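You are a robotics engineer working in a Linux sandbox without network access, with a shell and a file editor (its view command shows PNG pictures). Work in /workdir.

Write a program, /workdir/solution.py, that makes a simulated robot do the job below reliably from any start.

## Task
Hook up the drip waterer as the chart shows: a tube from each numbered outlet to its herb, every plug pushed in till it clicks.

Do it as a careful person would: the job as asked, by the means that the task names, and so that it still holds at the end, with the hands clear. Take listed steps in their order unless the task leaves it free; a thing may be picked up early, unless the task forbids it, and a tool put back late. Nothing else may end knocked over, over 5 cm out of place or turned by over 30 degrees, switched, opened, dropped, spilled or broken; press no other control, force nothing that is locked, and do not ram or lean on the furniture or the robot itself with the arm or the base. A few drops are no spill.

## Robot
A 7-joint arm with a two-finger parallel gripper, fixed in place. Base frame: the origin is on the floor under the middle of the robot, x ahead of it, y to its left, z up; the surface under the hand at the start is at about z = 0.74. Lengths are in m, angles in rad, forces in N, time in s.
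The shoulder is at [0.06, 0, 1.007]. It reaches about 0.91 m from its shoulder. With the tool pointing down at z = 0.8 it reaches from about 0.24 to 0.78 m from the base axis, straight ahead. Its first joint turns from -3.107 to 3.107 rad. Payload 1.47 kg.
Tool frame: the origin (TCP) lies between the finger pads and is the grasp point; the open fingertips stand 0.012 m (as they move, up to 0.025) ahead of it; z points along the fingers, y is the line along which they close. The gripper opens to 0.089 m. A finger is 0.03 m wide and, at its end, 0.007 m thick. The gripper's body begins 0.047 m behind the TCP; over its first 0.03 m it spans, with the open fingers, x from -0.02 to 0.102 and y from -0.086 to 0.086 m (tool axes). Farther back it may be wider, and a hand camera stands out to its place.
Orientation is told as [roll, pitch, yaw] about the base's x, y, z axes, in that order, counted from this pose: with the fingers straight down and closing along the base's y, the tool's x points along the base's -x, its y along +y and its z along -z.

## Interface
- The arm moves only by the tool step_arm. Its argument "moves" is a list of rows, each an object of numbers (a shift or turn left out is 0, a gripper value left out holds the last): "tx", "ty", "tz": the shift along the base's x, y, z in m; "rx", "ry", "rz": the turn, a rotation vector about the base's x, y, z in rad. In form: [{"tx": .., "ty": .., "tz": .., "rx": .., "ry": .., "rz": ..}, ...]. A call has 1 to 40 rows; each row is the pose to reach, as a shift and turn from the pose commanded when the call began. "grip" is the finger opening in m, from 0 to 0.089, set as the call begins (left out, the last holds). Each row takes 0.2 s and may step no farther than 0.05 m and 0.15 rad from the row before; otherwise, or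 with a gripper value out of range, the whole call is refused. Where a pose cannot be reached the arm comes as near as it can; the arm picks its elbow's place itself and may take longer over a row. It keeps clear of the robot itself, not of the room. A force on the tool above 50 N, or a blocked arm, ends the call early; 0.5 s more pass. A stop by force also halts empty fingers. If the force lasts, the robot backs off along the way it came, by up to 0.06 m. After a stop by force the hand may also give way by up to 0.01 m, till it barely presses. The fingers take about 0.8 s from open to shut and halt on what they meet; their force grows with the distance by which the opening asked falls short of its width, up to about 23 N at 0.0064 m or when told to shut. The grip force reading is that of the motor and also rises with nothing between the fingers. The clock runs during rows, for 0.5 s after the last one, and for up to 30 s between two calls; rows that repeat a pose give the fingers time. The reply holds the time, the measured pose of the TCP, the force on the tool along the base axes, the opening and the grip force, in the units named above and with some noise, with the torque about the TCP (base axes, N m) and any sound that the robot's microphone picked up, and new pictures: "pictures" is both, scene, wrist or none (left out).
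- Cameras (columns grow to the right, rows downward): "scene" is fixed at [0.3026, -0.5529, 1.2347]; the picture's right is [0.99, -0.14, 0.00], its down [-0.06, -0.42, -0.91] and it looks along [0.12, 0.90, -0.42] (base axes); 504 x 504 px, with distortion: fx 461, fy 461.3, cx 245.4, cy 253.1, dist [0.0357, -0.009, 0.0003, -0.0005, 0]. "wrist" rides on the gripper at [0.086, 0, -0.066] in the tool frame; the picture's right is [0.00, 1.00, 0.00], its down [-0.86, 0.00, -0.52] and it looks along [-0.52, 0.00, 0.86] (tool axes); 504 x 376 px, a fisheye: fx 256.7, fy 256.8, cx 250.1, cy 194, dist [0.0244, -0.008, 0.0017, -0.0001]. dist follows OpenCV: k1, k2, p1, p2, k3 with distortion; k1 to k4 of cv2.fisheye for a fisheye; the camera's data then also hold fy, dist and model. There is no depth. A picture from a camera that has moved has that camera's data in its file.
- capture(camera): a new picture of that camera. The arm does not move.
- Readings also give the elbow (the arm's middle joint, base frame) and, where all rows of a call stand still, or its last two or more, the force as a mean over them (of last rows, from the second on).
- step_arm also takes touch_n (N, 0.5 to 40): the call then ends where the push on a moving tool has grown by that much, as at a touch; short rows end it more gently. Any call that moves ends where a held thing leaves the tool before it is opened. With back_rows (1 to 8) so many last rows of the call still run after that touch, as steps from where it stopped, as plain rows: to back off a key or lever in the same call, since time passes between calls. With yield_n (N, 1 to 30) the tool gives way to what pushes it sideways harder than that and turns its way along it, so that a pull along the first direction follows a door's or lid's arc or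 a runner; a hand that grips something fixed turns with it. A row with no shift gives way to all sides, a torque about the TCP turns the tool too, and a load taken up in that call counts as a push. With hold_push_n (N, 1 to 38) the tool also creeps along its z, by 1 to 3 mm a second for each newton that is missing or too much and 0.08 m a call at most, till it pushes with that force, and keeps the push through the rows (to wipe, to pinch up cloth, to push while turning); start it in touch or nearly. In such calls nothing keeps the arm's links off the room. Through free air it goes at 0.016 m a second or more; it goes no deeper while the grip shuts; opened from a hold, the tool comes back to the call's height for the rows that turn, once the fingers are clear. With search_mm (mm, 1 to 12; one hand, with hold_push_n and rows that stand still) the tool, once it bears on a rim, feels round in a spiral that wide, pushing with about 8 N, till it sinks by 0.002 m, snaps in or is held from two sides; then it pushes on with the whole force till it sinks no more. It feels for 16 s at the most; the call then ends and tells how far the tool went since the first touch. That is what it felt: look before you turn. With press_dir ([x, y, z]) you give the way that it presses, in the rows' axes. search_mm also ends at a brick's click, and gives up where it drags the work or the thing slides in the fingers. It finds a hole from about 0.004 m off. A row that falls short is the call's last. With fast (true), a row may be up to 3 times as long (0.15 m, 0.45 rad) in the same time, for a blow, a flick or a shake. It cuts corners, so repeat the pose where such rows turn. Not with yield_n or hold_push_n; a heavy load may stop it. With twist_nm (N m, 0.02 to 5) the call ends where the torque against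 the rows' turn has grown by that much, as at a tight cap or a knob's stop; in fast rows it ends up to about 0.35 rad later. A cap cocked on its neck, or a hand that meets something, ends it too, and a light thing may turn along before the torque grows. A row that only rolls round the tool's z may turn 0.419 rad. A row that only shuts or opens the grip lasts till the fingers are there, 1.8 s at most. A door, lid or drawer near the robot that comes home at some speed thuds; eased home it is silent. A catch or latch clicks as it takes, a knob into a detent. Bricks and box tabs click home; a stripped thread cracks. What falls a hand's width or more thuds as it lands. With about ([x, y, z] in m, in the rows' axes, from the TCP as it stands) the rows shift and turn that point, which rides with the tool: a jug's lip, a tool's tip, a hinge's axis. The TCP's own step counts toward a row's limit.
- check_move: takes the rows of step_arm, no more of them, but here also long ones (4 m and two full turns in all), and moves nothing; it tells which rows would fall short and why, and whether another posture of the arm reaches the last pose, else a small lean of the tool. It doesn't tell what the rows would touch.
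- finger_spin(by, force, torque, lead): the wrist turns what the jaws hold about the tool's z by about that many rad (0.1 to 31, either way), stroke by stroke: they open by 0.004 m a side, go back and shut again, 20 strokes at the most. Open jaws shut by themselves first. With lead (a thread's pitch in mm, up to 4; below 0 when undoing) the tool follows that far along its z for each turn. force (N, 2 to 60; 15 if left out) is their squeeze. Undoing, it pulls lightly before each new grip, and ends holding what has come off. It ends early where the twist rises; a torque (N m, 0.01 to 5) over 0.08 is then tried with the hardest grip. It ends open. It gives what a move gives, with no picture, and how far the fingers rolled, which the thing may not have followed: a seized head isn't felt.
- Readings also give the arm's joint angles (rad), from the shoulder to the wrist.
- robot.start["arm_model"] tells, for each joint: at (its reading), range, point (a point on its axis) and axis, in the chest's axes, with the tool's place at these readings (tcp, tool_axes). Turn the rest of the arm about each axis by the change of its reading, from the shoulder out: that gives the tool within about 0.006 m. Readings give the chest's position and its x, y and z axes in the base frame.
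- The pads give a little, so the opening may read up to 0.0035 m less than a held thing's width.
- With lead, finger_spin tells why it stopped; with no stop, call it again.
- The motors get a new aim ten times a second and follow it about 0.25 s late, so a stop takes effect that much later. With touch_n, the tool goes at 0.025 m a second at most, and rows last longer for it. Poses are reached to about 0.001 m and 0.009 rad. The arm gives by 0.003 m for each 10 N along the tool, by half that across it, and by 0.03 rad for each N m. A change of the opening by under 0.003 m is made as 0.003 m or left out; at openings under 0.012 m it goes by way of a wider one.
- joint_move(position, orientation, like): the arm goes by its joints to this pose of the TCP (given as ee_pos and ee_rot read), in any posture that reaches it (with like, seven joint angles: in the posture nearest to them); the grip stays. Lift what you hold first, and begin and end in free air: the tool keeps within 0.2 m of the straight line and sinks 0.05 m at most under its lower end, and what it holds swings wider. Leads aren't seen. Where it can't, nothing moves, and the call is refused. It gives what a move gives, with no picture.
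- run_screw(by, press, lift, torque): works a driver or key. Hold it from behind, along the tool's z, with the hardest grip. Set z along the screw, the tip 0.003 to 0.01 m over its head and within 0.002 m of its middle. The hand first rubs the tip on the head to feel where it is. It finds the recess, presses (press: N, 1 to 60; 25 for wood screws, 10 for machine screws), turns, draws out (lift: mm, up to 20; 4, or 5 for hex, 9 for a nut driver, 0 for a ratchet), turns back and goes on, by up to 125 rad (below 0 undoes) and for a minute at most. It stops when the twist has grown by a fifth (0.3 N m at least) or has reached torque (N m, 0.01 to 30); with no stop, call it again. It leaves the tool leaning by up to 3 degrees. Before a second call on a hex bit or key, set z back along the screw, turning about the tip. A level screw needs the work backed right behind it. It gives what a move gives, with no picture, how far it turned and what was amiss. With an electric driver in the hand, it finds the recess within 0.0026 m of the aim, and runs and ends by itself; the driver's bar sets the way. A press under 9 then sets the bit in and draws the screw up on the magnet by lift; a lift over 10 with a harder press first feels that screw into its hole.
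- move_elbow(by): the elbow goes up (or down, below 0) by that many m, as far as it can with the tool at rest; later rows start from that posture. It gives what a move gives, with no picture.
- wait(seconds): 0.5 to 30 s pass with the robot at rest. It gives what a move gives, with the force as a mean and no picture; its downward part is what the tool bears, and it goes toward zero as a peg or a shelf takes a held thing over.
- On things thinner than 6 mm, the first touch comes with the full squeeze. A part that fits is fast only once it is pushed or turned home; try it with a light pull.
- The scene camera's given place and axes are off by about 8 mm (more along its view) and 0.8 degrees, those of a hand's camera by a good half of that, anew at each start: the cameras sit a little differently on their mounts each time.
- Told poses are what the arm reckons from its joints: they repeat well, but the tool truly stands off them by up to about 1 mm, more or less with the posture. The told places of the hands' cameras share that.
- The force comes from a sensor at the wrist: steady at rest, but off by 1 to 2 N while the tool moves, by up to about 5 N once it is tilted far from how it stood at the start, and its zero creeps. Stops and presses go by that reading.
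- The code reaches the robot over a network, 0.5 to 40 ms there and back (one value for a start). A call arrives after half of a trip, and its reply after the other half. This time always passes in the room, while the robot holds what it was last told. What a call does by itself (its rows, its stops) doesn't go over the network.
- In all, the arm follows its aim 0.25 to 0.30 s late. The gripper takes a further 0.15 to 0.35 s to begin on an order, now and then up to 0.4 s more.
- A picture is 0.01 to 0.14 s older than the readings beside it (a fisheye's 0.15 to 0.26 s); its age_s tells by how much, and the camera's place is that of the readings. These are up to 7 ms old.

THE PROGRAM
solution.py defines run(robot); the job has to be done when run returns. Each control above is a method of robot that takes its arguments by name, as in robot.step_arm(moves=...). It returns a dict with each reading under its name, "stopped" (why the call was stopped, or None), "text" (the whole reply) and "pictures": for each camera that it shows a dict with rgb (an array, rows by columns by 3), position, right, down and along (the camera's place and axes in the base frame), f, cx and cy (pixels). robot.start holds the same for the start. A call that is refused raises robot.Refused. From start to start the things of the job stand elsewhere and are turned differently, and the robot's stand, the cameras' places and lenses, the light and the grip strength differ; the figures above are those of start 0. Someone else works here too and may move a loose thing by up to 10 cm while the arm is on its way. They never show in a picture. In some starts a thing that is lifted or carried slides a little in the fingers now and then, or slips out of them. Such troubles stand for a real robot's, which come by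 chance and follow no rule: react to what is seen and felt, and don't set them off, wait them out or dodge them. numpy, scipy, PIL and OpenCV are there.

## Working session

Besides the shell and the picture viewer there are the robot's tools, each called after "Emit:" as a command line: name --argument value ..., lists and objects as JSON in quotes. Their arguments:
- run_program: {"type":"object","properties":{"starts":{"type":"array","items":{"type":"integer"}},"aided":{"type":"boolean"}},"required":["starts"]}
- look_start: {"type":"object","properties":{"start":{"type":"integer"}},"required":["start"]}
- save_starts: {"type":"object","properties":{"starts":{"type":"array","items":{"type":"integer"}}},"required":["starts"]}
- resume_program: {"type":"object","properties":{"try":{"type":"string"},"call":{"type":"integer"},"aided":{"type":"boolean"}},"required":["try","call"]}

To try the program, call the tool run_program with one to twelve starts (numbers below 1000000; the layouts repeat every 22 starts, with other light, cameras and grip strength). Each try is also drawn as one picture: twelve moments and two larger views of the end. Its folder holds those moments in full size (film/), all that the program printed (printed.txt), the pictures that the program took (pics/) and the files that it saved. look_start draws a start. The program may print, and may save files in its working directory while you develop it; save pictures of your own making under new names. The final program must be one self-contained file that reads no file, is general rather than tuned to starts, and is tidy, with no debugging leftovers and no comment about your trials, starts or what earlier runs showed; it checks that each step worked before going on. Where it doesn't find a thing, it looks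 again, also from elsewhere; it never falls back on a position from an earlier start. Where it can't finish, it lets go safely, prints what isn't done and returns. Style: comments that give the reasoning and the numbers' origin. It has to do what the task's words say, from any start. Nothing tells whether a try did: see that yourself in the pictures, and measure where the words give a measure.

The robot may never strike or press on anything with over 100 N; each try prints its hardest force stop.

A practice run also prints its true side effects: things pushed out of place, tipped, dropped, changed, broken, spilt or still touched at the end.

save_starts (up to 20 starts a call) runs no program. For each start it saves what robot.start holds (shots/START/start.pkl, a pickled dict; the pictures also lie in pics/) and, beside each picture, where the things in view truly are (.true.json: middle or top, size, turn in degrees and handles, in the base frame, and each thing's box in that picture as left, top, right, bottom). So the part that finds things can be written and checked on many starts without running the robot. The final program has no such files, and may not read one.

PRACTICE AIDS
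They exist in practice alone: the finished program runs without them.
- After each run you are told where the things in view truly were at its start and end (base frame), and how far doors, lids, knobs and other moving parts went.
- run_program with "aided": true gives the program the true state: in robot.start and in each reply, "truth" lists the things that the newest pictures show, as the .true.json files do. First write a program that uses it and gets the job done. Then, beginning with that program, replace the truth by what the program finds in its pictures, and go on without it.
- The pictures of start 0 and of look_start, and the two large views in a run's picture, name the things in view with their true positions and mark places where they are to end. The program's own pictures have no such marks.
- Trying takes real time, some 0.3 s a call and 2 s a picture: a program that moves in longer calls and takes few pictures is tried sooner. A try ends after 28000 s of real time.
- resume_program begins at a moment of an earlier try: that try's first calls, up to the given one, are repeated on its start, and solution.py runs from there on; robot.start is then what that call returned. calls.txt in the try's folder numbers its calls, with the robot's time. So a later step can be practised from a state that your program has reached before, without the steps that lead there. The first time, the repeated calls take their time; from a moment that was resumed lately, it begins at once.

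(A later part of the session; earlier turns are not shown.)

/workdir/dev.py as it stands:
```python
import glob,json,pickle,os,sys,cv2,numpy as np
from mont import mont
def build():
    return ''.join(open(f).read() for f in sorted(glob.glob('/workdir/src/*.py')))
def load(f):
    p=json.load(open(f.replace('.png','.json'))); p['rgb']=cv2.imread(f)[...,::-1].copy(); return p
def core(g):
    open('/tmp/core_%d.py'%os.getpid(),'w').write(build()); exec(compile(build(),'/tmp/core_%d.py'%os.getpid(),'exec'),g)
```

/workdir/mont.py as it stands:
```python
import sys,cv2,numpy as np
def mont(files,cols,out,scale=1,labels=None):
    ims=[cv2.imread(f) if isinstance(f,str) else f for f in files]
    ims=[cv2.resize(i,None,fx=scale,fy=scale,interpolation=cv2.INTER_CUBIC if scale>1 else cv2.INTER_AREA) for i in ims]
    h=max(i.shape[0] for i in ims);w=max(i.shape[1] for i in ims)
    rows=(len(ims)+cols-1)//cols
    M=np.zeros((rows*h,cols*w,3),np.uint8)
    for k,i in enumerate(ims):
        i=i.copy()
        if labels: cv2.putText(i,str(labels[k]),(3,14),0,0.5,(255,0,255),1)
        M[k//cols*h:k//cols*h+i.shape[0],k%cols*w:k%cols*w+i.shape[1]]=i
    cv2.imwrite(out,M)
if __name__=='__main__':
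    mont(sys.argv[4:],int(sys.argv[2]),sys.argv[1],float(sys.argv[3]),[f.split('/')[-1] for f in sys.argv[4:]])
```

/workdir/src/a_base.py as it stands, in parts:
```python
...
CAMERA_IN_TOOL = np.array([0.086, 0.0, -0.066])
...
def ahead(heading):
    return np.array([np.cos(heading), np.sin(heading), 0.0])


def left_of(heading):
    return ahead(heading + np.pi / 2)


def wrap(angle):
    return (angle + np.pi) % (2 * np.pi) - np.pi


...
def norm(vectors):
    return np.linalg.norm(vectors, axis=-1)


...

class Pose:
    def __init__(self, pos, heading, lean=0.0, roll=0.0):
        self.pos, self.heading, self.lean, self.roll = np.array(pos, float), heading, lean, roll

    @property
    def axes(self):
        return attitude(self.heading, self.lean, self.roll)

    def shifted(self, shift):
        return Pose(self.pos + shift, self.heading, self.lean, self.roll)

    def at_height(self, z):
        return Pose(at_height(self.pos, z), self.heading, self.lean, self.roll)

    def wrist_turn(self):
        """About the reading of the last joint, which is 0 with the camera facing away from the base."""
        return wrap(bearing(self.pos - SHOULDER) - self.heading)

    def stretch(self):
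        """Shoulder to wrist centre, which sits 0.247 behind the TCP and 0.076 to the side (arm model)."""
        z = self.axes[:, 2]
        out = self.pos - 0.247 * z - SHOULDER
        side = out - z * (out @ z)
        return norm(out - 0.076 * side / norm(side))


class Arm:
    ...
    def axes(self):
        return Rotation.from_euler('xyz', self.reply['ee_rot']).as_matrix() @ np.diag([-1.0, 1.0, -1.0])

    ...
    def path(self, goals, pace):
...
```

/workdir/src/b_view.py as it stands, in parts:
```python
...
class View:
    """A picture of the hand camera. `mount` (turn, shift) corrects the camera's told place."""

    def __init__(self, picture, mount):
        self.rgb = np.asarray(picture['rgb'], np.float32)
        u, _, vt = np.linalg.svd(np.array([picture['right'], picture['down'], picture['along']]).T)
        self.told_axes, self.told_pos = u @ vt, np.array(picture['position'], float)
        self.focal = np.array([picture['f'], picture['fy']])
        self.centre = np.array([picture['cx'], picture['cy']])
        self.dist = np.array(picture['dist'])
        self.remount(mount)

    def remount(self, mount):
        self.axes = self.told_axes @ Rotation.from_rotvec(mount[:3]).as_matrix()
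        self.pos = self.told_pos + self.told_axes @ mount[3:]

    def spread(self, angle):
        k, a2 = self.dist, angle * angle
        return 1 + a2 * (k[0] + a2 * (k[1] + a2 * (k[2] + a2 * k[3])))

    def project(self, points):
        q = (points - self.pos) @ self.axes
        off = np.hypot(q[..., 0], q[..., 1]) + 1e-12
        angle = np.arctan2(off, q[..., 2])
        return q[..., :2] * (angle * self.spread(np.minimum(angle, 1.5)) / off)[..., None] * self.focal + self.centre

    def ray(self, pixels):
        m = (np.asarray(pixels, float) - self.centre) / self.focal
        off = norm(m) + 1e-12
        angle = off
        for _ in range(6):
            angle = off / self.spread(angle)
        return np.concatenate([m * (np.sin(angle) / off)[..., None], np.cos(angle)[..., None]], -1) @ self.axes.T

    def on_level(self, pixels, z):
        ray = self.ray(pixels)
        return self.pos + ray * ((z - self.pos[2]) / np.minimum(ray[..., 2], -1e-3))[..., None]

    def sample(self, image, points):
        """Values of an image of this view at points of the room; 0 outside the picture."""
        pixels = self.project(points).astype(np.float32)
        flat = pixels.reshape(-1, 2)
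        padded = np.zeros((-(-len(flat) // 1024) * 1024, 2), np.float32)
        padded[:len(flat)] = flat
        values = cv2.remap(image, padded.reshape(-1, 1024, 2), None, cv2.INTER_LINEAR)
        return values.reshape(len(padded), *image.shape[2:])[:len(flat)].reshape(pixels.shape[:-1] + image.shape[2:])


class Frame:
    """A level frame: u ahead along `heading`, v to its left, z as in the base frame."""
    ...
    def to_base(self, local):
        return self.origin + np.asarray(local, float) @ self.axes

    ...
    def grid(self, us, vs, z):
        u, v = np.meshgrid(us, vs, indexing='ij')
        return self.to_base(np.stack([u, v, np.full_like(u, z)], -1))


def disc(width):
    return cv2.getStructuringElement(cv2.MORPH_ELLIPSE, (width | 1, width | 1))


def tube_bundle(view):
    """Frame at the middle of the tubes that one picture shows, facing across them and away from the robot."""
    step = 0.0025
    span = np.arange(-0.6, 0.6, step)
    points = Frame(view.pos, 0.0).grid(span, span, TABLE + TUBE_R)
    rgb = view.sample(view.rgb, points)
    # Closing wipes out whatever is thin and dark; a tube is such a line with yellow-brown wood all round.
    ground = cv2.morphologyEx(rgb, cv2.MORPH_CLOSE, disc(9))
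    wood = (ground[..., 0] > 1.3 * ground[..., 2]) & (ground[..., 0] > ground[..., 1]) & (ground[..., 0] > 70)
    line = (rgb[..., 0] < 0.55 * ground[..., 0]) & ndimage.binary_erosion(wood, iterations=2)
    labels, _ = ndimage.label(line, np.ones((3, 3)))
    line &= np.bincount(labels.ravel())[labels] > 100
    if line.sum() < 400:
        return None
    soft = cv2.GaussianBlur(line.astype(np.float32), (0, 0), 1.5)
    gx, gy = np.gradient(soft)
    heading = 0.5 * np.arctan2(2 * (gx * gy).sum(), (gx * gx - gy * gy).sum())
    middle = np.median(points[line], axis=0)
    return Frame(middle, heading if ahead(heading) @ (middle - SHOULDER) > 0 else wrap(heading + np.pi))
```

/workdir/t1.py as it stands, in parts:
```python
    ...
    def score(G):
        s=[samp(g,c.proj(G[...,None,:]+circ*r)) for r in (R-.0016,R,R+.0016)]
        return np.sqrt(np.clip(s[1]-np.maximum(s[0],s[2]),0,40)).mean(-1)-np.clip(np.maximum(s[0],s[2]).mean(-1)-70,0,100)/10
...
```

View /workdir/v/a.png

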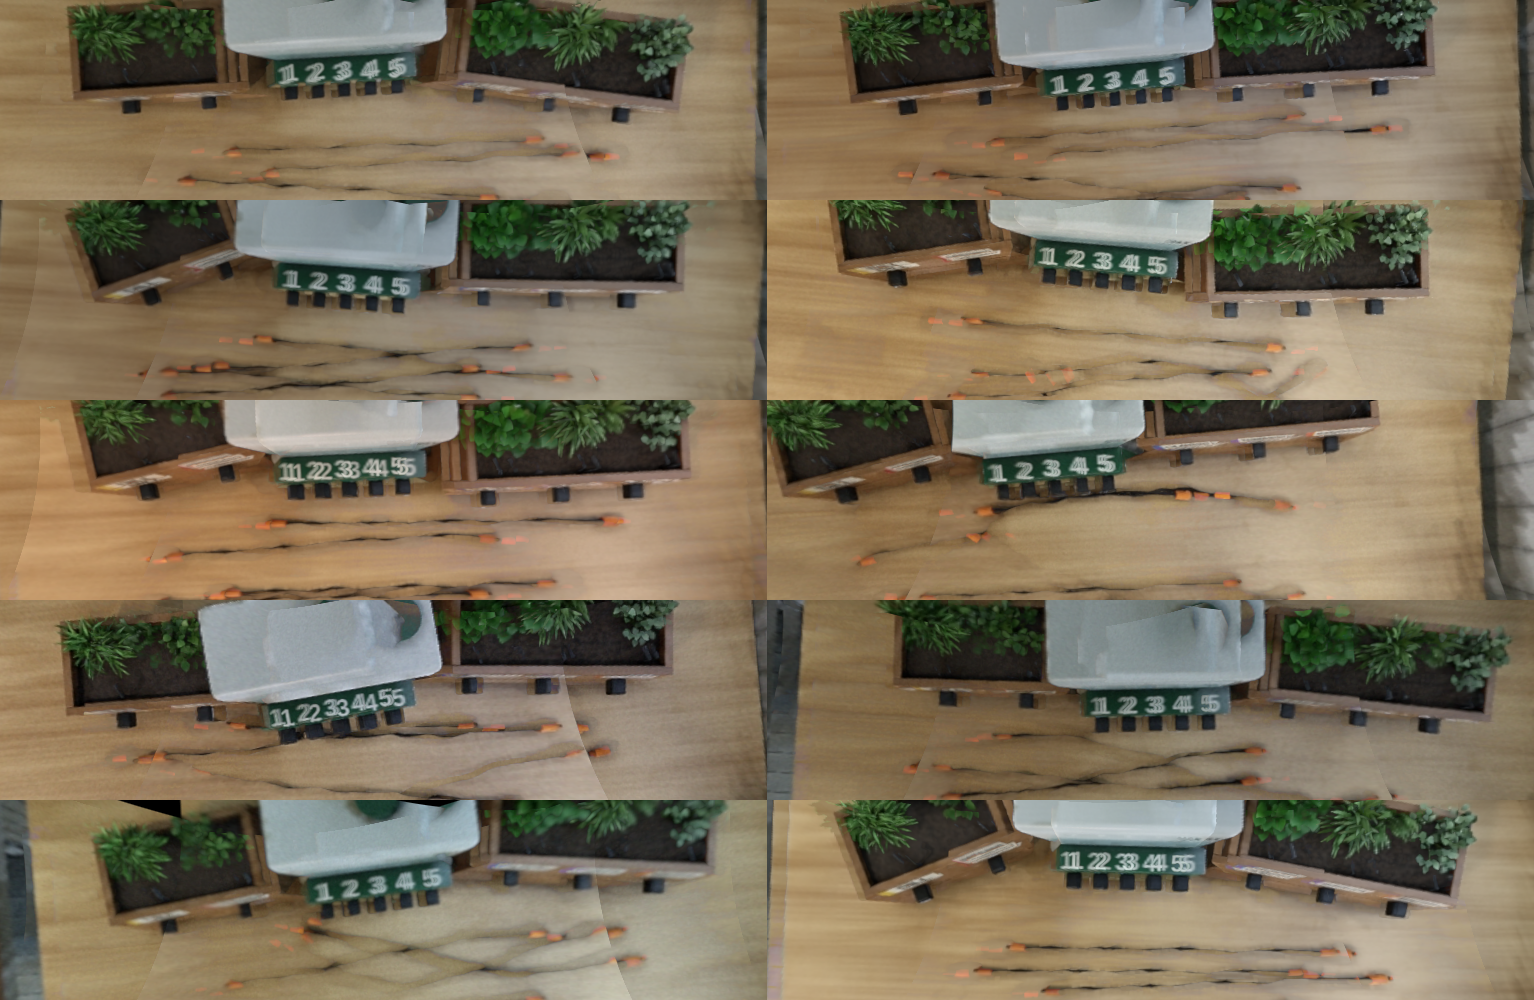

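```bash
cd /workdir && python3 - <<'EOF'
s=open('src/b_view.py').read()
s=s.replace('''    def __init__(self, picture, mount):
        self.rgb = np.asarray(picture['rgb'], np.float32)
''','''    def __init__(self, picture, mount, opening):
        self.rgb, self.opening = np.asarray(picture['rgb'], np.float32), opening
''')
s=s.replace('''        self.remount(mount)

    def remount''','''        self.remount(mount)
        self.measure_colours()

    def measure_colours(self):
        """Colours are judged against the table's wood in the same picture, which cancels exposure and cast."""
        r, g, b = np.moveaxis(self.rgb, -1, 0)
        woody = (r > 1.03 * g) & (r < 1.45 * g) & (r > 1.25 * b) & (r > 50)
        self.wood = np.median(self.rgb[woody], axis=0) if woody.sum() > 500 else np.array([140.0, 115.0, 80.0])
        weights = np.array([0.299, 0.587, 0.114])
        self.light = (self.rgb @ weights / (self.wood @ weights)).astype(np.float32)
        per_metre = self.focal[0] / max(self.pos[2] - TABLE, 0.1)
        soft = cv2.GaussianBlur(self.light, (0, 0), 0.6)
        ground = cv2.morphologyEx(soft, cv2.MORPH_CLOSE, disc(int(0.028 * per_metre)))
        # A tube shows a quarter of the brightness around it, its shadow two thirds.
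        self.dark = np.clip((0.66 - self.light / np.maximum(ground, 0.05)) / 0.36, 0, 1)
        red = cv2.GaussianBlur((r / self.wood[0] - g / self.wood[1]).astype(np.float32), (0, 0), 0.6)
        level = cv2.morphologyEx(np.maximum(red, 0), cv2.MORPH_OPEN, disc(int(0.034 * per_metre)))
        self.orange = np.clip((red - level) / 0.35, 0, 1.5)
        self.seen = self.clear_of_hand()
        self.lit = self.seen * np.clip((ground - 0.25) / 0.2, 0.05, 1)

    def clear_of_hand(self):
        """1 where the picture shows the room, 0 on the fingers, the palm and the lens's black corners."""
        to_camera = np.array([[0.0, 1.0, 0.0], [-0.856, 0.0, -0.517], [-0.517, 0.0, 0.856]])
        rows, columns = np.indices(self.light.shape)
        mask = (np.hypot(columns - self.centre[0], rows - self.centre[1]) < 272) & (rows < 345)
        mask = mask.astype(np.uint8)
        half = self.opening / 2
        for side in (-1, 1):
            corners = [[x, side * y, z] for x in (-0.015, 0.015) for y, z in
                       ((half, 0.02), (half + 0.012, 0.02), (half, -0.02), (0.075, -0.045))]
            room = self.pos + (np.array(corners) - CAMERA_IN_TOOL) @ to_camera.T @ self.axes.T
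            hull = cv2.convexHull(self.project(room).astype(np.int32))
            cv2.fillConvexPoly(mask, hull, 0)
            cv2.polylines(mask, [hull], True, 0, 16)
        mask[:2], mask[:, :2], mask[:, -2:] = 0, 0, 0
        return mask.astype(np.float32)

    def remount''')
s=s.replace('''def tube_bundle(view):''','''def agreed(views, name, points, weight='seen'):
    """Mean of a feature over the views that see the points; the summed weight with it."""
    total = count = 0
    for view in views:
        weights = getattr(view, weight)
        both = view.sample(np.dstack([getattr(view, name) * weights, weights]), points)
        total, count = total + both[..., 0], count + both[..., 1]
    return total / np.maximum(count, 0.5), count


def tube_bundle(view):''')
open('src/b_view.py','w').write(s)
EOF
cat > src/c_plugs.py <<'EOF'


# ---------------------------------------------------------------- plugs

class Plug:
    """Centre of the orange body and the way its stem points."""

    def __init__(self, centre, heading, pitch=0.0):
        self.centre, self.heading, self.pitch = np.array(centre, float), heading, pitch
        self.socket = None      # the socket it sits in
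        self.mate = None        # the plug at the other end of its tube
        self.tube = None        # points of that tube, from this end on

    @property
    def axis(self):
        return ahead(self.heading) * np.cos(self.pitch) + UP * np.sin(self.pitch)

    @property
    def shoulder(self):
        return self.centre + self.axis * BODY / 2

    @property
    def rear(self):
        return self.centre - self.axis * (BODY / 2 + COLLAR)

    def reversed(self):
        return Plug(self.centre, wrap(self.heading + np.pi), -self.pitch)


def rod_cover(rays, eye, plug, first, last, radius, blur):
    """How much of each pixel a rod along the plug's axis covers; it runs from `first` to `last` on that axis."""
    axis, to_eye = plug.axis, eye - plug.centre
    cos = rays @ axis
    sin = np.sqrt(np.maximum(1 - cos * cos, 1e-3))
    beside = np.cross(axis, rays) @ to_eye / sin
    along = (to_eye @ axis - cos * (rays @ to_eye)) / (sin * sin)
    end_face = np.sqrt(np.maximum(radius ** 2 - beside ** 2, 1e-8)) * np.abs(cos) / sin
    inside = ((last - first) / 2 + end_face - np.abs(along - (first + last) / 2)) * sin
    return (1 + np.tanh((radius - np.abs(beside)) / blur)) * (1 + np.tanh(inside / blur)) / 4


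def patch_around(view, point, radius):
    """Rows and columns of the clear pixels within `radius` of a point, as seen from the camera."""
    size = radius * view.focal[0] / norm(point - view.pos)
    column, row = view.project(point)
    rows, columns = np.nonzero(view.seen[::1, ::1] > 0.5) if False else np.indices(view.seen.shape).reshape(2, -1)
    near = np.hypot(columns - column, rows - row) < size
    rows, columns = rows[near], columns[near]
    clear = view.seen[rows, columns] > 0.5
    return rows[clear], columns[clear], clear.sum() / (np.pi * size * size)


def fit_plug(views, guess, others=()):
    """Fits the plug's outline to the pictures; also returns how much of that outline is orange."""
    patches = []
    for view in views:
        rows, columns, share = patch_around(view, guess.centre, 0.028)
        if share > 0.7 and norm(guess.centre - view.pos) < 0.62:
            rays = view.ray(np.c_[columns, rows])
            blur = 1.1 * norm(guess.centre - view.pos) / view.focal[0]
            free = np.ones(len(rays))
            for other in others:
                if norm(other.centre - guess.centre) < 0.05:
                    free *= 1 - rod_cover(rays, view.pos, other, -BODY / 2 - blur, BODY / 2 + blur, PLUG_R + blur, blur)
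            orange = view.orange[rows, columns]
            full = max(np.percentile(orange, 92), 0.5)
            patches.append((view.pos, rays, blur, free, np.minimum(orange / full, 1), view.dark[rows, columns]))
    if not patches:
        return guess, 0.0

    def outlines(x):
        plug = Plug(x[:3], x[3], x[4])
        for eye, rays, blur, free, orange, dark in patches:
            body = rod_cover(rays, eye, plug, -BODY / 2, BODY / 2, PLUG_R, blur)
            near = np.sign((eye - plug.centre) @ plug.axis)
            ends = [rod_cover(rays, eye, plug, *sorted([s * BODY / 2, s * (BODY / 2 + STEM)]), 0.003, blur)
                    for s in (near, -near)]
            yield body * (1 - ends[0]), np.maximum(ends[0], ends[1]) * (1 - body), free, orange, dark

    def misfit(x):
        parts = [np.r_[(body - orange) * free, 0.7 * ends * (1 - dark) * free]
                 for body, ends, free, orange, dark in outlines(x)]
        # Where the pictures don't say otherwise, a plug keeps its height and lies level.
        return np.concatenate(parts + [[(x[2] - guess.centre[2]) * 60, x[4] * 4]])

    start = np.r_[guess.centre, guess.heading, guess.pitch]
    x = least_squares(misfit, start, x_scale=[0.001] * 3 + [0.05] * 2, max_nfev=15, xtol=1e-4, ftol=1e-3).x
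    shares = [(body * orange * free).sum() / max((body * free).sum(), 1) for body, _, free, orange, _ in outlines(x)]
    return Plug(x[:3], wrap(x[3]), x[4]), float(np.median(shares))


def find_plugs(views, frame, barred=lambda points: False, known=(), most=10):
    """Loose plugs on and near the table: orange bars with a dark piece at each end."""
    step = 0.002
    us, vs = np.arange(-0.48, 0.25, step), np.arange(-0.8, 0.7, step)
    i, j = np.meshgrid(np.arange(-13, 14) * step, np.arange(-13, 14) * step, indexing='ij')
    turns = np.arange(12) * np.pi / 12
    candidates = []
    for z in TABLE + PLUG_R + np.array([0, -0.022, 0.022, 0.047, 0.075, 0.105]):
        points = frame.grid(us, vs, z)
        orange, count = agreed(views, 'orange', points)
        orange, dark = np.minimum(orange, 1), agreed(views, 'dark', points)[0]
        scores = []
        for turn in turns:
            along, beside = np.abs(i * np.cos(turn) + j * np.sin(turn)), np.abs(j * np.cos(turn) - i * np.sin(turn))
            body = (along < 0.012) & (beside < 0.006)
            flank = (along < 0.012) & (beside > 0.010) & (beside < 0.016)
            ends = (along > 0.015) & (along < 0.023) & (beside < 0.003)
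            scores.append(cv2.filter2D(orange, -1, body / body.sum() - 0.5 * flank / flank.sum() - 0.5 * ends / ends.sum())
                          + 0.3 * cv2.filter2D(dark, -1, ends / ends.sum()))
        best = np.max(scores, axis=0) * (count > 1.5) * (cv2.blur(orange, (5, 5)) > 0.3)
        for a, b in zip(*np.nonzero((best > 0.35) & (best == ndimage.maximum_filter(best, 5)))):
            turn = turns[np.argmax([score[a, b] for score in scores])]
            bonus = 0.1 * (z == TABLE + PLUG_R)
            candidates.append((best[a, b] + bonus, Plug(points[a, b], frame.heading + turn)))
    plugs = []
    for _, guess in sorted(candidates, key=lambda c: -c[0])[:80]:
        taken = list(known) + plugs
        if len(plugs) < most and not barred(guess.centre) and all(norm(guess.centre - p.centre) > 0.012 for p in taken):
            if unexplained_orange(views, guess, taken) > 0.35:
                plug, share = fit_plug(views, guess, taken)
                if share > 0.55 and not barred(plug.centre) and all(norm(plug.centre - p.centre) > 0.011 for p in taken):
                    plug.share = share
                    plugs.append(plug)
    return plugs


def unexplained_orange(views, guess, plugs):
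    """Orange along a guessed plug that the plugs already found don't account for."""
    points = guess.centre + np.linspace(-0.01, 0.01, 5)[:, None] * guess.axis
    shares = []
    for view in views:
        if view.sample(view.seen, points).min() > 0.5:
            rays = (points - view.pos) / norm(points - view.pos)[:, None]
            orange = np.minimum(view.sample(view.orange, points), 1)
            for plug in plugs:
                orange = orange * (1 - rod_cover(rays, view.pos, plug, -0.015, 0.015, 0.0095, 0.001))
            shares.append(orange.mean())
    return np.median(shares) if shares else 0.0


def calibrate(views, plugs, mount):
    """The camera's true place on the hand: the one at which all views agree about where the plugs are."""
    lone = [p for p in plugs if all(q is p or norm(q.centre - p.centre) > 0.035 for q in plugs)]
    centres = np.array([p.centre for p in lone])
    sightings = []
    for view in views:
        for k, centre in enumerate(centres):
            rows, columns, share = patch_around(view, centre, 0.026)
            way = centre - view.pos
            if share > 0.9 and -way[2] > 0.62 * norm(way):
                orange = view.orange[rows, columns]
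                weight = np.clip(orange / max(np.percentile(orange, 92), 0.5) - 0.25, 0, 0.5)
                if weight.sum() > 0.05 * len(rows):
                    sightings.append((view, k, np.c_[columns, rows].T @ weight / weight.sum()))
    if len(sightings) < 12:
        return mount

    def misfit(x):
        points = x[6:].reshape(-1, 3)
        for view in views:
            view.remount(x[:6])
        errors = [(view.project(points[k]) - pixel) / 0.4 for view, k, pixel in sightings]
        # The mount is told to about 0.5 degrees and 5 mm; most plugs lie flat on the table.
        return np.concatenate(errors + [x[:3] / (0.5 * DEG), x[3:6] / 0.005, (points[:, 2] - TABLE - PLUG_R) / 0.0005])

    x = least_squares(misfit, np.r_[mount, centres.ravel()], loss='soft_l1', x_scale=0.001, max_nfev=30).x
    calibrate.rms = np.median(np.abs(misfit(x)))*.4, len(sightings)
    return x[:6]
EOF
python3 - <<'EOF'
s=open('/workdir/src/c_plugs.py').read()
s=s.replace('''    rows, columns = np.nonzero(view.seen[::1, ::1] > 0.5) if False else np.indices(view.seen.shape).reshape(2, -1)
    near = np.hypot(columns - column, rows - row) < size
    rows, columns = rows[near], columns[near]
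''','''    span = np.arange(-int(size) - 1, int(size) + 2)
    rows, columns = (a.ravel() for a in np.meshgrid(span + int(row), span + int(column)))
    near = ((np.hypot(columns - column, rows - row) < size) & (rows >= 0) & (columns >= 0)
            & (rows < view.seen.shape[0]) & (columns < view.seen.shape[1]))
    rows, columns = rows[near], columns[near]
''')
open('/workdir/src/c_plugs.py','w').write(s)
EOF
cat >> dev.py <<'EOF'
def truth_plugs(s):
    P=[]
    for k in (s%22,s%22+22,s%22+44):
        for c in('wrist','scene'):
            f=f'/workdir/shots/{k}/pics/000_{c}.true.json'
            if os.path.exists(f):
                for t in json.load(open(f))['things']:
                    if t['name']=='tube plug' and all(np.linalg.norm(np.array(t['centre'])-p)>.004 for p in P): P.append(np.array(t['centre']))
    return np.array(P)
EOF
cat > t4.py <<'EOF'
from dev import *
import time
core(globals())
for d in sorted(glob.glob('runs/01[34]_start*')):
    s=int(d.split('start')[1]); fs=sorted(glob.glob(d+'/pics/*wrist.png')); t0=time.time()
    m=np.zeros(6); V=[View(load(f),m,.089) for f in fs[:12]]; F=tube_bundle(V[1]); F=Frame(F.to_base([.14,0,0]),F.heading)
    P=find_plugs(V[1:4],F); n0=len(P); t1=time.time()
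    m=calibrate(V,P,m); P=[fit_plug(V[1:10],p,[q for q in P if q is not p])[0] for p in P]; m=calibrate(V,P,m); t2=time.time()
    P=find_plugs(V[1:10],F,most=14)
    T=truth_plugs(s); E=[]
    for t in T:
        p=min(P,key=lambda p:norm(p.centre-t)); e=t-p.centre; E.append([abs(e@ahead(p.heading))-.0015,e@left_of(p.heading),e[2]])
    E=np.abs(E)*1000
    print(s,n0,len(P),len(T),(m*1000).round(1),np.round(calibrate.rms,2),'err',np.median(E,0).round(1),E.max(0).round(1),'sh %.2f'%min(p.share for p in P[:10]),[round(p.share,2) for p in P[10:]],'t %.1f %.1f %.1f'%(t1-t0,t2-t1,time.time()-t2))
    pickle.dump(m,open(d+'/mount.pkl','wb'))
EOF
python3 t4.py
```

```text
22 10 10 10 [-6.3  4.3 12.2 -1.6 -2.5 -0.4] [ 0.17 77.  ] err [0.4 0.8 0.7] [1.1 1.4 1.5] sh 0.79 [] t 3.0 1.3 4.3
23 10 10 10 [-1.4  0.1 -3.4  5.7  4.5 -4.3] [ 0.2 82. ] err [1.7 1.4 0.7] [2.7 2.2 1.4] sh 0.79 [] t 2.9 1.5 4.0
24 10 10 10 [-4.2  4.1  6.7  2.  -2.  -3.5] [ 0.25 84.  ] err [1.5 1.1 1.4] [2.  1.8 2.1] sh 0.78 [] t 2.8 1.4 4.2
25 10 10 10 [ 0.8  0.8 -8.6  0.5  3.2  5.4] [ 0.19 76.  ] err [0.4 0.6 1. ] [1.5 1.4 2.2] sh 0.79 [] t 2.8 1.5 4.0
26 10 10 10 [-7.  -0.4 -1.1 -3.2 -0.  -1.4] [ 0.23 82.  ] err [1.4 0.6 1.3] [2.4 1.4 2.9] sh 0.80 [] t 2.7 1.2 4.0
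27 10 10 10 [ -3.1  13.9  -6.8  -0.2  -5.4 -11.8] [ 0.17 81.  ] err [0.5 2.  0.6] [1.3 2.8 1.1] sh 0.79 [] t 2.7 1.6 4.1
28 10 10 10 [-7.3  3.8 -3.9  5.3 -3.3 -1. ] [ 0.17 77.  ] err [0.7 2.1 0.7] [1.5 2.4 1. ] sh 0.78 [] t 2.9 1.3 3.4
29 10 10 10 [-12.   -2.7  -0.1  -1.3   1.2  -2.6] [ 0.24 76.  ] err [1.  3.  0.4] [1.3 4.9 0.6] sh 0.78 [] t 2.8 1.6 4.1
30 10 10 10 [-14.7  -1.5  -5.8   1.7   0.2  -0.6] [ 0.17 75.  ] err [0.2 1.1 0.6] [1.  1.4 1.9] sh 0.79 [] t 2.9 1.7 4.1
31 10 10 10 [-1.5  4.9 -4.2 -3.4  1.3  1.6] [ 0.24 80.  ] err [0.8 1.5 1.1] [1.5 2.6 3. ] sh 0.80 [] t 2.7 1.3 4.1
32 10 10 10 [ 2.3  6.5 -0.8 -2.6 -2.8  7.9] [ 0.15 69.  ] err [0.4 0.6 0.4] [1.3 1.5 0.9] sh 0.80 [] t 2.8 1.6 4.1
33 10 10 10 [-5.6 -0.1  5.7  0.3 -0.7  2.5] [ 0.15 80.  ] err [0.7 1.8 0.6] [1.3 2.1 1. ] sh 0.80 [] t 2.6 1.2 3.8
34 10 10 10 [-9.1  9.4  5.5 -2.   2.8  4.7] [ 0.21 72.  ] err [1.2 0.7 0.7] [1.6 1.3 1.4] sh 0.81 [] t 2.8 1.7 4.0
35 10 10 10 [-7.1  4.4  2.3 -0.4 -0.   2.4] [ 0.19 71.  ] err [0.2 1.3 0.5] [0.8 1.8 1.7] sh 0.80 [] t 2.6 1.4 3.6
36 10 10 10 [-5.7  1.7 -2.9  3.4 -0.3 -0.3] [ 0.21 75.  ] err [0.7 0.8 0.7] [1.8 2.  2.6] sh 0.80 [] t 2.6 1.2 3.9
37 10 10 10 [-9.8 -1.   7.1 -0.4 -0.6  3.3] [ 0.19 69.  ] err [0.8 0.6 0.4] [1.9 1.4 1.2] sh 0.78 [] t 2.8 1.3 4.2
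38 10 10 10 [ 2.6 -6.  -4.1 -5.7  2.3 10.1] [ 0.19 69.  ] err [0.4 1.3 0.9] [1.2 2.  2.2] sh 0.80 [] t 2.8 1.6 4.1
39 10 10 10 [-5.6  3.7 -2.   6.  -3.1  1. ] [ 0.23 71.  ] err [0.5 1.1 0.4] [1.2 2.3 1.2] sh 0.81 [] t 2.8 1.3 4.1
40 10 10 10 [-4.8 -4.3 -0.3  0.9  2.5  1.1] [ 0.18 59.  ] err [1.2 0.8 0.9] [1.8 2.1 2.4] sh 0.80 [] t 2.9 1.2 4.0
41 9 10 10 [ 1.  -0.8 -2.  -3.1 -8.5  4.3] [ 0.2 70. ] err [1.2 0.4 0.7] [2.4 0.9 1.3] sh 0.80 [] t 2.9 1.5 3.8
42 10 10 10 [-3.7  5.1  1.2  1.5 -2.6  5. ] [ 0.22 57.  ] err [1.4 1.5 0.7] [3.4 2.2 2.7] sh 0.79 [] t 2.8 1.2 4.1
43 10 10 10 [-5.3 11.  -2.   3.3 -1.3  9.5] [ 0.2 61. ] err [1.3 0.5 0.6] [2.1 2.1 1.8] sh 0.74 [] t 2.8 1.4 3.4
```

```bash
cd /workdir && cat > t5.py <<'EOF'
from dev import *
core(globals())
out=[]
for d in sorted(glob.glob('runs/01[34]_start*')):
    s=int(d.split('start')[1]); fs=sorted(glob.glob(d+'/pics/*wrist.png'))
    m=pickle.load(open(d+'/mount.pkl','rb')); V=[View(load(f),m,.089) for f in fs[:13]]
    if os.path.exists(f'shots/{s}/start.pkl'):
        r=pickle.load(open(f'shots/{s}/start.pkl','rb')); R=Rotation.from_euler('xyz',r['ee_rot']).as_matrix()@np.diag([-1.,1,-1])
        print(s,((V[0].told_pos-r['ee_pos'])@R).round(4),(R.T@V[0].told_axes)[:,2].round(3),V[0].focal,V[0].centre)
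    if s in(22,24,27,38):
        M=np.percentile([v.light for v in V],85,axis=0)[215:335,60:440]
        out.append(cv2.cvtColor(np.clip(M*200,0,255).astype(np.uint8),cv2.COLOR_GRAY2BGR))
mont(out,2,'v/a.png',2.5)
for s in range(0,22,3):
    r=pickle.load(open(f'shots/{s}/start.pkl','rb')); R=Rotation.from_euler('xyz',r['ee_rot']).as_matrix()@np.diag([-1.,1,-1]); v=View(r['pictures']['wrist'],np.zeros(6),.089)
    print(s,((v.told_pos-r['ee_pos'])@R).round(4),(R.T@v.told_axes)[:,2].round(3),v.focal,v.centre,r['opening'])
EOF
python3 t5.py
```

```text
22 [ 0.0853  0.0008 -0.0661] [-0.517 -0.001  0.856] [256.7 256.8] [250.1 194. ]
23 [ 0.0868  0.0011 -0.066 ] [-0.517  0.     0.856] [256.7 256.8] [250.1 194. ]
24 [ 0.0849  0.0006 -0.0657] [-0.519 -0.002  0.855] [256.7 256.8] [250.1 194. ]
25 [ 0.0861 -0.0011 -0.0662] [-0.516 -0.001  0.857] [256.7 256.8] [250.1 194. ]
0 [ 0.0875  0.0003 -0.0659] [-0.517 -0.002  0.856] [256.7 256.8] [250.1 194. ] 0.0888
3 [ 0.085  -0.0003 -0.0661] [-0.518 -0.001  0.855] [256.7 256.8] [250.1 194. ] 0.0888
6 [ 0.0874 -0.0009 -0.065 ] [-0.516  0.001  0.856] [256.7 256.8] [250.1 194. ] 0.0888
9 [ 0.0878  0.0006 -0.0658] [-0.518 -0.001  0.855] [256.7 256.8] [250.1 194. ] 0.089
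12 [ 0.0877 -0.0003 -0.0659] [-0.516  0.001  0.857] [256.7 256.8] [250.1 194. ] 0.0888
15 [ 0.0859  0.0013 -0.066 ] [-0.518 -0.     0.856] [256.7 256.8] [250.1 194. ] 0.0888
18 [ 0.0871 -0.0014 -0.066 ] [-0.516 -0.001  0.856] [256.7 256.8] [250.1 194. ] 0.0888
21 [ 0.0856  0.0016 -0.0661] [-0.517 -0.001  0.856] [256.7 256.8] [250.1 194. ] 0.0887
```

View /workdir/v/a.png

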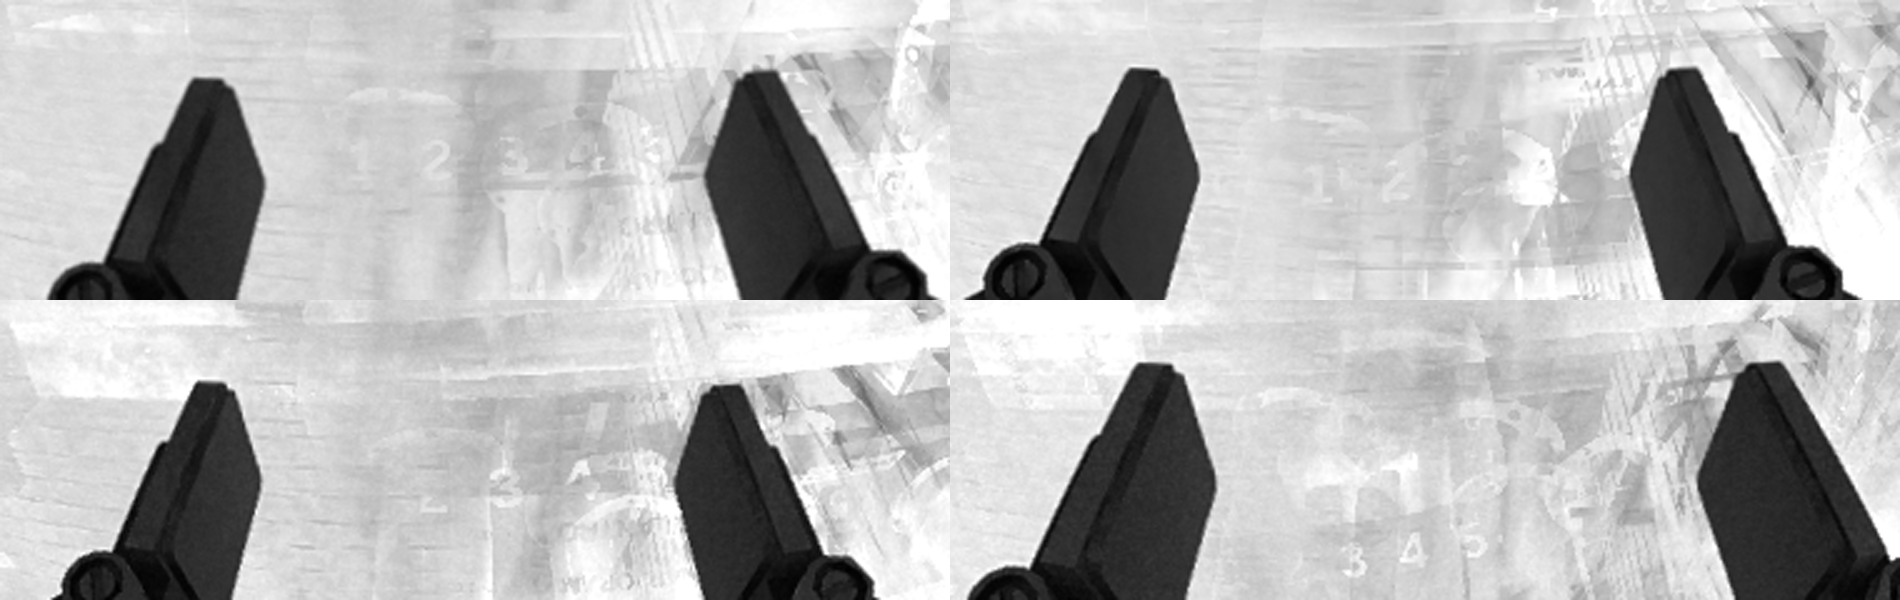

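```bash
cd /workdir && python3 - <<'EOF'
s=open('src/b_view.py').read()
s=s.replace('''    def __init__(self, picture, mount, opening):
        self.rgb, self.opening = np.asarray(picture['rgb'], np.float32), opening
''','''    def __init__(self, reply, mount):
        picture = reply['pictures']['wrist']
        self.rgb, self.opening = np.asarray(picture['rgb'], np.float32), reply['opening']
        self.tool_pos, self.tool_axes = np.array(reply['ee_pos']), tool_axes(reply)
''')
s=s.replace('''        to_camera = np.array([[0.0, 1.0, 0.0], [-0.856, 0.0, -0.517], [-0.517, 0.0, 0.856]])
''','')
s=s.replace('''            room = self.pos + (np.array(corners) - CAMERA_IN_TOOL) @ to_camera.T @ self.axes.T
            hull = cv2.convexHull(self.project(room).astype(np.int32))
''','''            hull = cv2.convexHull(self.project_tool(corners).astype(np.int32))
''')
s=s.replace('''    def ray(self, pixels):''','''    def project_tool(self, points):
        return self.project(self.tool_pos + np.asarray(points) @ self.tool_axes.T)

    def ray(self, pixels):''')
open('src/b_view.py','w').write(s)
s=open('src/a_base.py').read()
s=s.replace('''class Pose:''','''def tool_axes(reply):
    return Rotation.from_euler('xyz', reply['ee_rot']).as_matrix() @ np.diag([-1.0, 1.0, -1.0])


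class Pose:''')
s=s.replace("return Rotation.from_euler('xyz', self.reply['ee_rot']).as_matrix() @ np.diag([-1.0, 1.0, -1.0])","return tool_axes(self.reply)")
open('src/a_base.py','w').write(s)
s=open('src/c_plugs.py').read()
s=s.replace('''def calibrate(views, plugs, mount):''','''def fingertip_corners(view, side):
    half = view.opening / 2
    return view.project_tool([[x, side * y, 0.012] for x in (-0.015, 0.015) for y in (half, half + 0.007)])


def fingertip_extents(views):
    """How far the open fingers reach in the picture: up, inward and between. They alone are dark in every view."""
    bright = cv2.resize(np.percentile([v.light for v in views], 85, axis=0), None, fx=4, fy=4,
                        interpolation=cv2.INTER_CUBIC)
    extents = []
    for side in (-1, 1):
        corners = fingertip_corners(views[0], side)
        (left, top), (right, bottom) = ((corners.min(0) - 25) * 4).astype(int), ((corners.max(0) + 12) * 4).astype(int)
        window = bright[top:bottom, left:right]
        labels, _ = ndimage.label(window < (np.percentile(window, 5) + np.percentile(window, 70)) / 2)
        rows, columns = np.nonzero(labels == 1 + np.argmax(np.bincount(labels.ravel())[1:]))
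        pixels = (np.c_[columns + left, rows + top] + 0.5) / 4 - 0.5
        ways = np.array([[0.0, -1.0], [-side, 0.0], [-side * 0.94, -0.34]])
        extents.append((side, ways, (pixels @ ways.T).max(0)))
    return extents


def calibrate(views, plugs, mount):''')
s=s.replace('''    if len(sightings) < 12:
        return mount
''','''    extents = fingertip_extents(views)
''')
s=s.replace('''        # The mount is told''','''        errors += [((fingertip_corners(views[0], side) @ ways.T).max(0) - extent - FB) / FS
                   for side, ways, extent in extents]
        calibrate.f=np.array(errors[-2:])*FS
        # The mount is told''')
s+='FB=np.zeros(3);FS=1e3\n'
open('src/c_plugs.py','w').write(s)
EOF
cat >> dev.py <<'EOF'
def fake(f,opening=.0888):
    """reply for a saved picture; the tool pose from the start's camera-in-tool"""
    from scipy.spatial.transform import Rotation as Ro
    d=os.path.dirname(f); p=load(f); p0=json.load(open(d+'/000_wrist.json'))
    ax=lambda p:np.array([p['right'],p['down'],p['along']]).T
    R0=np.diag([-1.,1,-1]); s=int(d.split('start')[1].split('/')[0])
    r=pickle.load(open(f'/workdir/shots/{s}/start.pkl','rb')); Rt=Ro.from_euler('xyz',r['ee_rot']).as_matrix()@R0
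    C=Rt.T@ax(p0); t=(np.array(p0['position'])-r['ee_pos'])@Rt
    R=Ro.from_matrix(ax(p)@C.T).as_matrix()
    return dict(pictures=dict(wrist=p),opening=opening,ee_pos=np.array(p['position'])-R@t,ee_rot=Ro.from_matrix(R@R0).as_euler('xyz'))
EOF
cat runs/014_start36/pics/002_wrist.json; ls shots | wc -l
```

```text
{"position": [0.4819, 0.1674, 1.2004], "right": [-0.0648, -0.9979, -0.0004], "down": [-0.9414, 0.061, 0.3316], "along": [-0.3309, 0.0218, -0.9434], "f": 256.7, "cx": 250.1, "cy": 194.0, "fy": 256.8, "dist": [0.0244, -0.008, 0.0017, -0.0001], "model": "fisheye", "age_s": 0.224}28
```

Emit:
save_starts --starts '[26,27,28,29,30,31,32,33,34,35,36,37,38,39,40,41,42,43]'

```text
shots/26: start.pkl, pics/000_scene.true.json, pics/000_wrist.true.json
shots/27: start.pkl, pics/000_scene.true.json, pics/000_wrist.true.json
shots/28: start.pkl, pics/000_scene.true.json, pics/000_wrist.true.json
shots/29: start.pkl, pics/000_scene.true.json, pics/000_wrist.true.json
shots/30: start.pkl, pics/000_scene.true.json, pics/000_wrist.true.json
shots/31: start.pkl, pics/000_scene.true.json, pics/000_wrist.true.json
shots/32: start.pkl, pics/000_scene.true.json, pics/000_wrist.true.json
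shots/33: start.pkl, pics/000_scene.true.json, pics/000_wrist.true.json
shots/34: start.pkl, pics/000_scene.true.json, pics/000_wrist.true.json
shots/35: start.pkl, pics/000_scene.true.json, pics/000_wrist.true.json
shots/36: start.pkl, pics/000_scene.true.json, pics/000_wrist.true.json
shots/37: start.pkl, pics/000_scene.true.json, pics/000_wrist.true.json
shots/38: start.pkl, pics/000_scene.true.json, pics/000_wrist.true.json
shots/39: start.pkl, pics/000_scene.true.json, pics/000_wrist.true.json
shots/40: start.pkl, pics/000_scene.true.json, pics/000_wrist.true.json
shots/41: start.pkl, pics/000_scene.true.json, pics/000_wrist.true.json
shots/42: start.pkl, pics/000_scene.true.json, pics/000_wrist.true.json
shots/43: start.pkl, pics/000_scene.true.json, pics/000_wrist.true.json
```

```bash
cd /workdir && cat > t4.py <<'EOF'
from dev import *
import time
core(globals())
allf=[]
for d in sorted(glob.glob('runs/01[34]_start*')):
    s=int(d.split('start')[1]); fs=sorted(glob.glob(d+'/pics/*wrist.png')); t0=time.time()
    m=np.zeros(6); V=[View(fake(f),m) for f in fs[:12]]; F=tube_bundle(V[1]); F=Frame(F.to_base([.14,0,0]),F.heading)
    if os.path.exists(d+'/P.pkl'): P=[Plug(*a) for a in pickle.load(open(d+'/P.pkl','rb'))]
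    else:
        P=find_plugs(V[1:4],F); pickle.dump([(p.centre,p.heading) for p in P],open(d+'/P.pkl','wb'))
    T=truth_plugs(s); o=''
    for FS,FB in((1e3,np.zeros(3)),(.4,np.array(eval(sys.argv[1])))):
        m=calibrate(V,P,m); P=[fit_plug(V[1:10],p,[q for q in P if q is not p])[0] for p in P]; m=calibrate(V,P,m)
        if FS>10: allf.append(calibrate.f)
        P=[fit_plug(V[1:10],p,[q for q in P if q is not p])[0] for p in P]
        E=[]
        for t in T:
            p=min(P,key=lambda p:norm(p.centre-t)); e=(t-p.centre)@F.axes.T; E.append(e)
        o+=f' {(m*1000).round(1)} {calibrate.f.round(1).ravel()} e {(np.median(E,0)*1000).round(1)}'
    print(s,o)
    pickle.dump(m,open(d+'/mount.pkl','wb'))
print(np.mean(allf,0),np.std(allf,0))
EOF
python3 t4.py 0,0,0 | cut -c1-200 | sed 's/  */ /g'
```

```text
22 [-6.3 4.3 12.2 -1.6 -2.5 -0.4] [ 0.8 -1.3 -2.6 0.8 1.3 0.4] e [-0.9 -0.5 0.7] [-7.7 5.5 12.2 -2.2 -3. -0.7] [ 0.2 -0.3 -1.6 0.2 0.7 -0.4] e [-1. -0.5 0.5]
23 [-1.4 0.1 -3.4 5.7 4.5 -4.3] [-1.7 -1.5 -3.4 -1.6 2.9 1.5] e [ 1.3 -2.2 0.7] [ 0.6 2.1 -3.3 4.6 5.3 -4.1] [-0.5 -0.4 -1.7 -0.2 1.3 0.2] e [ 1.3 -2.5 0.7]
24 [-4.2 4.1 6.7 2. -2. -3.5] [ 0.4 -0.1 -1.7 1.3 -0.5 -0.8] e [-1.3 -1.7 1.4] [-5.5 3.9 6.6 2.1 -2.5 -3.9] [-0. 0.1 -1.7 0.8 -0. -0.4] e [-1.4 -1.6 1.2]
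25 [ 0.8 0.8 -8.6 0.5 3.2 5.4] [-1.6 3.1 1.4 -0.9 -2. -3.9] e [-0.4 0.5 1. ] [ 1.8 -1.3 -8.7 1.6 3.7 5.3] [-0.4 1.5 0.1 0. -0.4 -1.7] e [-0.2 0.9 1.1]
26 [-7. -0.4 -1.1 -3.2 -0. -1.4] [-1.8 -0. -2.1 -2.1 0.6 -1.4] e [ 0.4 -1.9 1.3] [-4.8 -0.3 -0.8 -3.3 1. -1.7] [ 0. 0.2 -1.2 -0.2 0.4 -0.8] e [ 0.5 -1.9 1. ]
27 [ -3.1 13.9 -6.8 -0.2 -5.4 -11.8] [ 1.4 -0.4 -1.2 1.8 -0.2 -0.6] e [-2. -0.4 0.5] [ -5.1 14. -7. -0.3 -6.2 -12.1] [ 0.3 0. -1.1 0.7 0.1 -0.7] e [-2.1 -0.4 0.2]
28 [-7.3 3.8 -3.9 5.3 -3.2 -1. ] [-3.1 1. -1. -3.4 2.2 0.3] e [ 2.2 -0.9 0.7] [-3.5 4.7 -3.6 5. -1.7 -0.7] [-0.9 1. -0.5 -1.1 1.2 0.1] e [ 2.4 -1. 0.7]
29 [-12. -2.7 -0.1 -1.3 1.2 -2.6] [-4.4 3.3 1. -4.4 1.2 -1.4] e [ 3. -1.3 0.3] [-6.2 -3.9 0.2 -0.6 3.3 -1.9] [-1.3 1.7 0.3 -1.4 1.2 -0.2] e [ 3.2 -1.1 0.5]
30 [-14.7 -1.5 -5.8 1.7 0.2 -0.6] [-1. 1. -0.9 -0.9 0.2 -1.4] e [-1.1 -0.2 0.6] [-13.5 -1.7 -5.7 1.8 0.7 -0.7] [-0.1 0.8 -0.7 0. 0.3 -0.9] e [-1.1 -0.2 0.5]
31 [-1.5 4.9 -4.2 -3.4 1.3 1.6] [ 0.3 -0.8 -1.8 0.1 2.4 1. ] e [ 1.5 -1.5 1.1] [-1.8 6.2 -4.1 -4.1 1.3 1.6] [ 0.1 0.1 -0.9 0.1 1.5 -0. ] e [ 1.5 -1.6 1.1]
32 [ 2.3 6.5 -0.8 -2.6 -2.8 7.9] [-2.2 3. 0.9 -1. -1.1 -2.5] e [-0.4 0.6 0.4] [ 3.9 4.8 -1.2 -1.8 -2.2 7.8] [-0.7 1.6 0.1 0.1 -0. -1.3] e [-0.4 0.9 0.4]
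33 [-5.6 -0.1 5.7 0.3 -0.7 2.5] [-3.7 0.4 -2.1 -3.5 3. 0.2] e [ 1.8 -0.7 0.4] [-2.1 0.5 5.9 -0. 0.8 2.8] [-1.4 0.5 -1.5 -1.1 2. 0.1] e [ 2. -0.8 0.2]
34 [-8.6 9.8 5.6 -2.1 2.9 4.7] [-1.4 3.3 2. -1.4 -1.5 -3.5] e [0.6 1.3 0.7] [-7.2 7.6 5.8 -0.9 3.6 4.8] [-0. 1.4 0.3 -0.3 0. -1.4] e [0.7 1.8 1. ]
35 [-7.1 4.4 2.3 -0.4 -0. 2.4] [ 1.8 -0.8 -1.6 1.6 1.7 0.9] e [-1.2 -0.2 0.2] [-9. 5.5 2.4 -0.9 -0.7 2.3] [ 0.4 0.1 -1. 0.4 1.2 -0.2] e [-1.3 -0.3 0.3]
36 [-5.7 1.7 -2.9 3.4 -0.3 -0.3] [-2.7 -0.1 -2.7 -3.5 3.6 1.6] e [ 0.8 -1.7 0.7] [-1.9 3.2 -2.6 2.5 1.3 0.2] [-0.5 0.4 -1.3 -0.9 1.8 0.5] e [ 1.1 -2. 1. ]
37 [-9.8 -1. 7.1 -0.4 -0.6 3.3] [ 1. 1.7 0.6 1. -0.4 -1.3] e [-0.7 1.5 -0.1] [-10.8 -1.7 7. -0. -1.1 3.2] [ 0.2 1.2 -0.1 0.2 0.3 -0.8] e [-0.7 1.7 -0. ]
38 [ 2.6 -6. -4.1 -5.7 2.3 10.1] [-1.4 -0.2 -2. -1.8 3. 1.2] e [ 1.3 -0.2 1. ] [ 4.6 -4.9 -3.8 -6.3 3.2 10.4] [-0. 0.5 -0.7 -0.2 1.5 0.2] e [ 1.5 -0.5 0.9]
39 [-5.6 3.7 -2. 6. -3.1 1. ] [-2.1 -1.3 -3. -2.9 3.9 2.2] e [1.3 0.3 0.3] [-2.6 6. -1.7 4.8 -1.8 1.3] [-0.4 -0.1 -1.5 -0.7 1.8 0.6] e [ 1.5 -0. 0.5]
40 [-4.8 -4.3 -0.3 0.9 2.5 1.1] [-0.6 -1.3 -3.4 -0.6 2.7 1.2] e [ 1.1 -1.2 0.9] [-4. -2.7 -0.3 -0.1 2.8 1.1] [-0.1 -0.1 -1.9 0.1 1.3 -0.1] e [ 1.2 -1.6 0.5]
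41 [ 0.9 -0.7 -1.9 -3.1 -8.6 4.3] [-0.2 2.4 0.8 0.6 -2.1 -2.8] e [-0.2 -2.2 0.8] [ 0.3 -2.6 -2.2 -2.1 -8.8 3.9] [-0.1 1.3 -0.1 0.3 -0.4 -1.3] e [-0.3 -1.9 0.6]
42 [-3.8 5. 1.2 1.5 -2.7 5. ] [-2.6 -0.6 -2.8 -2.5 2.6 0.5] e [ 0.9 -1.3 0.6] [-0.8 6.6 1.6 0.7 -1.4 5. ] [-0.5 0.2 -1.6 -0.1 1.3 0. ] e [ 1.2 -1.7 0.3]
43 [-5.1 11. -1.9 3.2 -1.3 9.5] [-1.3 -0.6 -2.1 -1.5 3.9 2.1] e [ 0.4 -1.7 0.5] [-2.7 12.9 -1.8 2.2 -0.4 10.1] [-0.2 0.3 -1.1 -0.1 1.8 0.3] e [ 0.4 -2. 1. ]
[[-1.18687516 0.46256524 -1.2520368 ]
 [-1.13608644 1.2442901 -0.30174846]] [[1.61472342 1.59796456 1.60861601]
 [1.77865533 1.90024747 1.75847647]]
```

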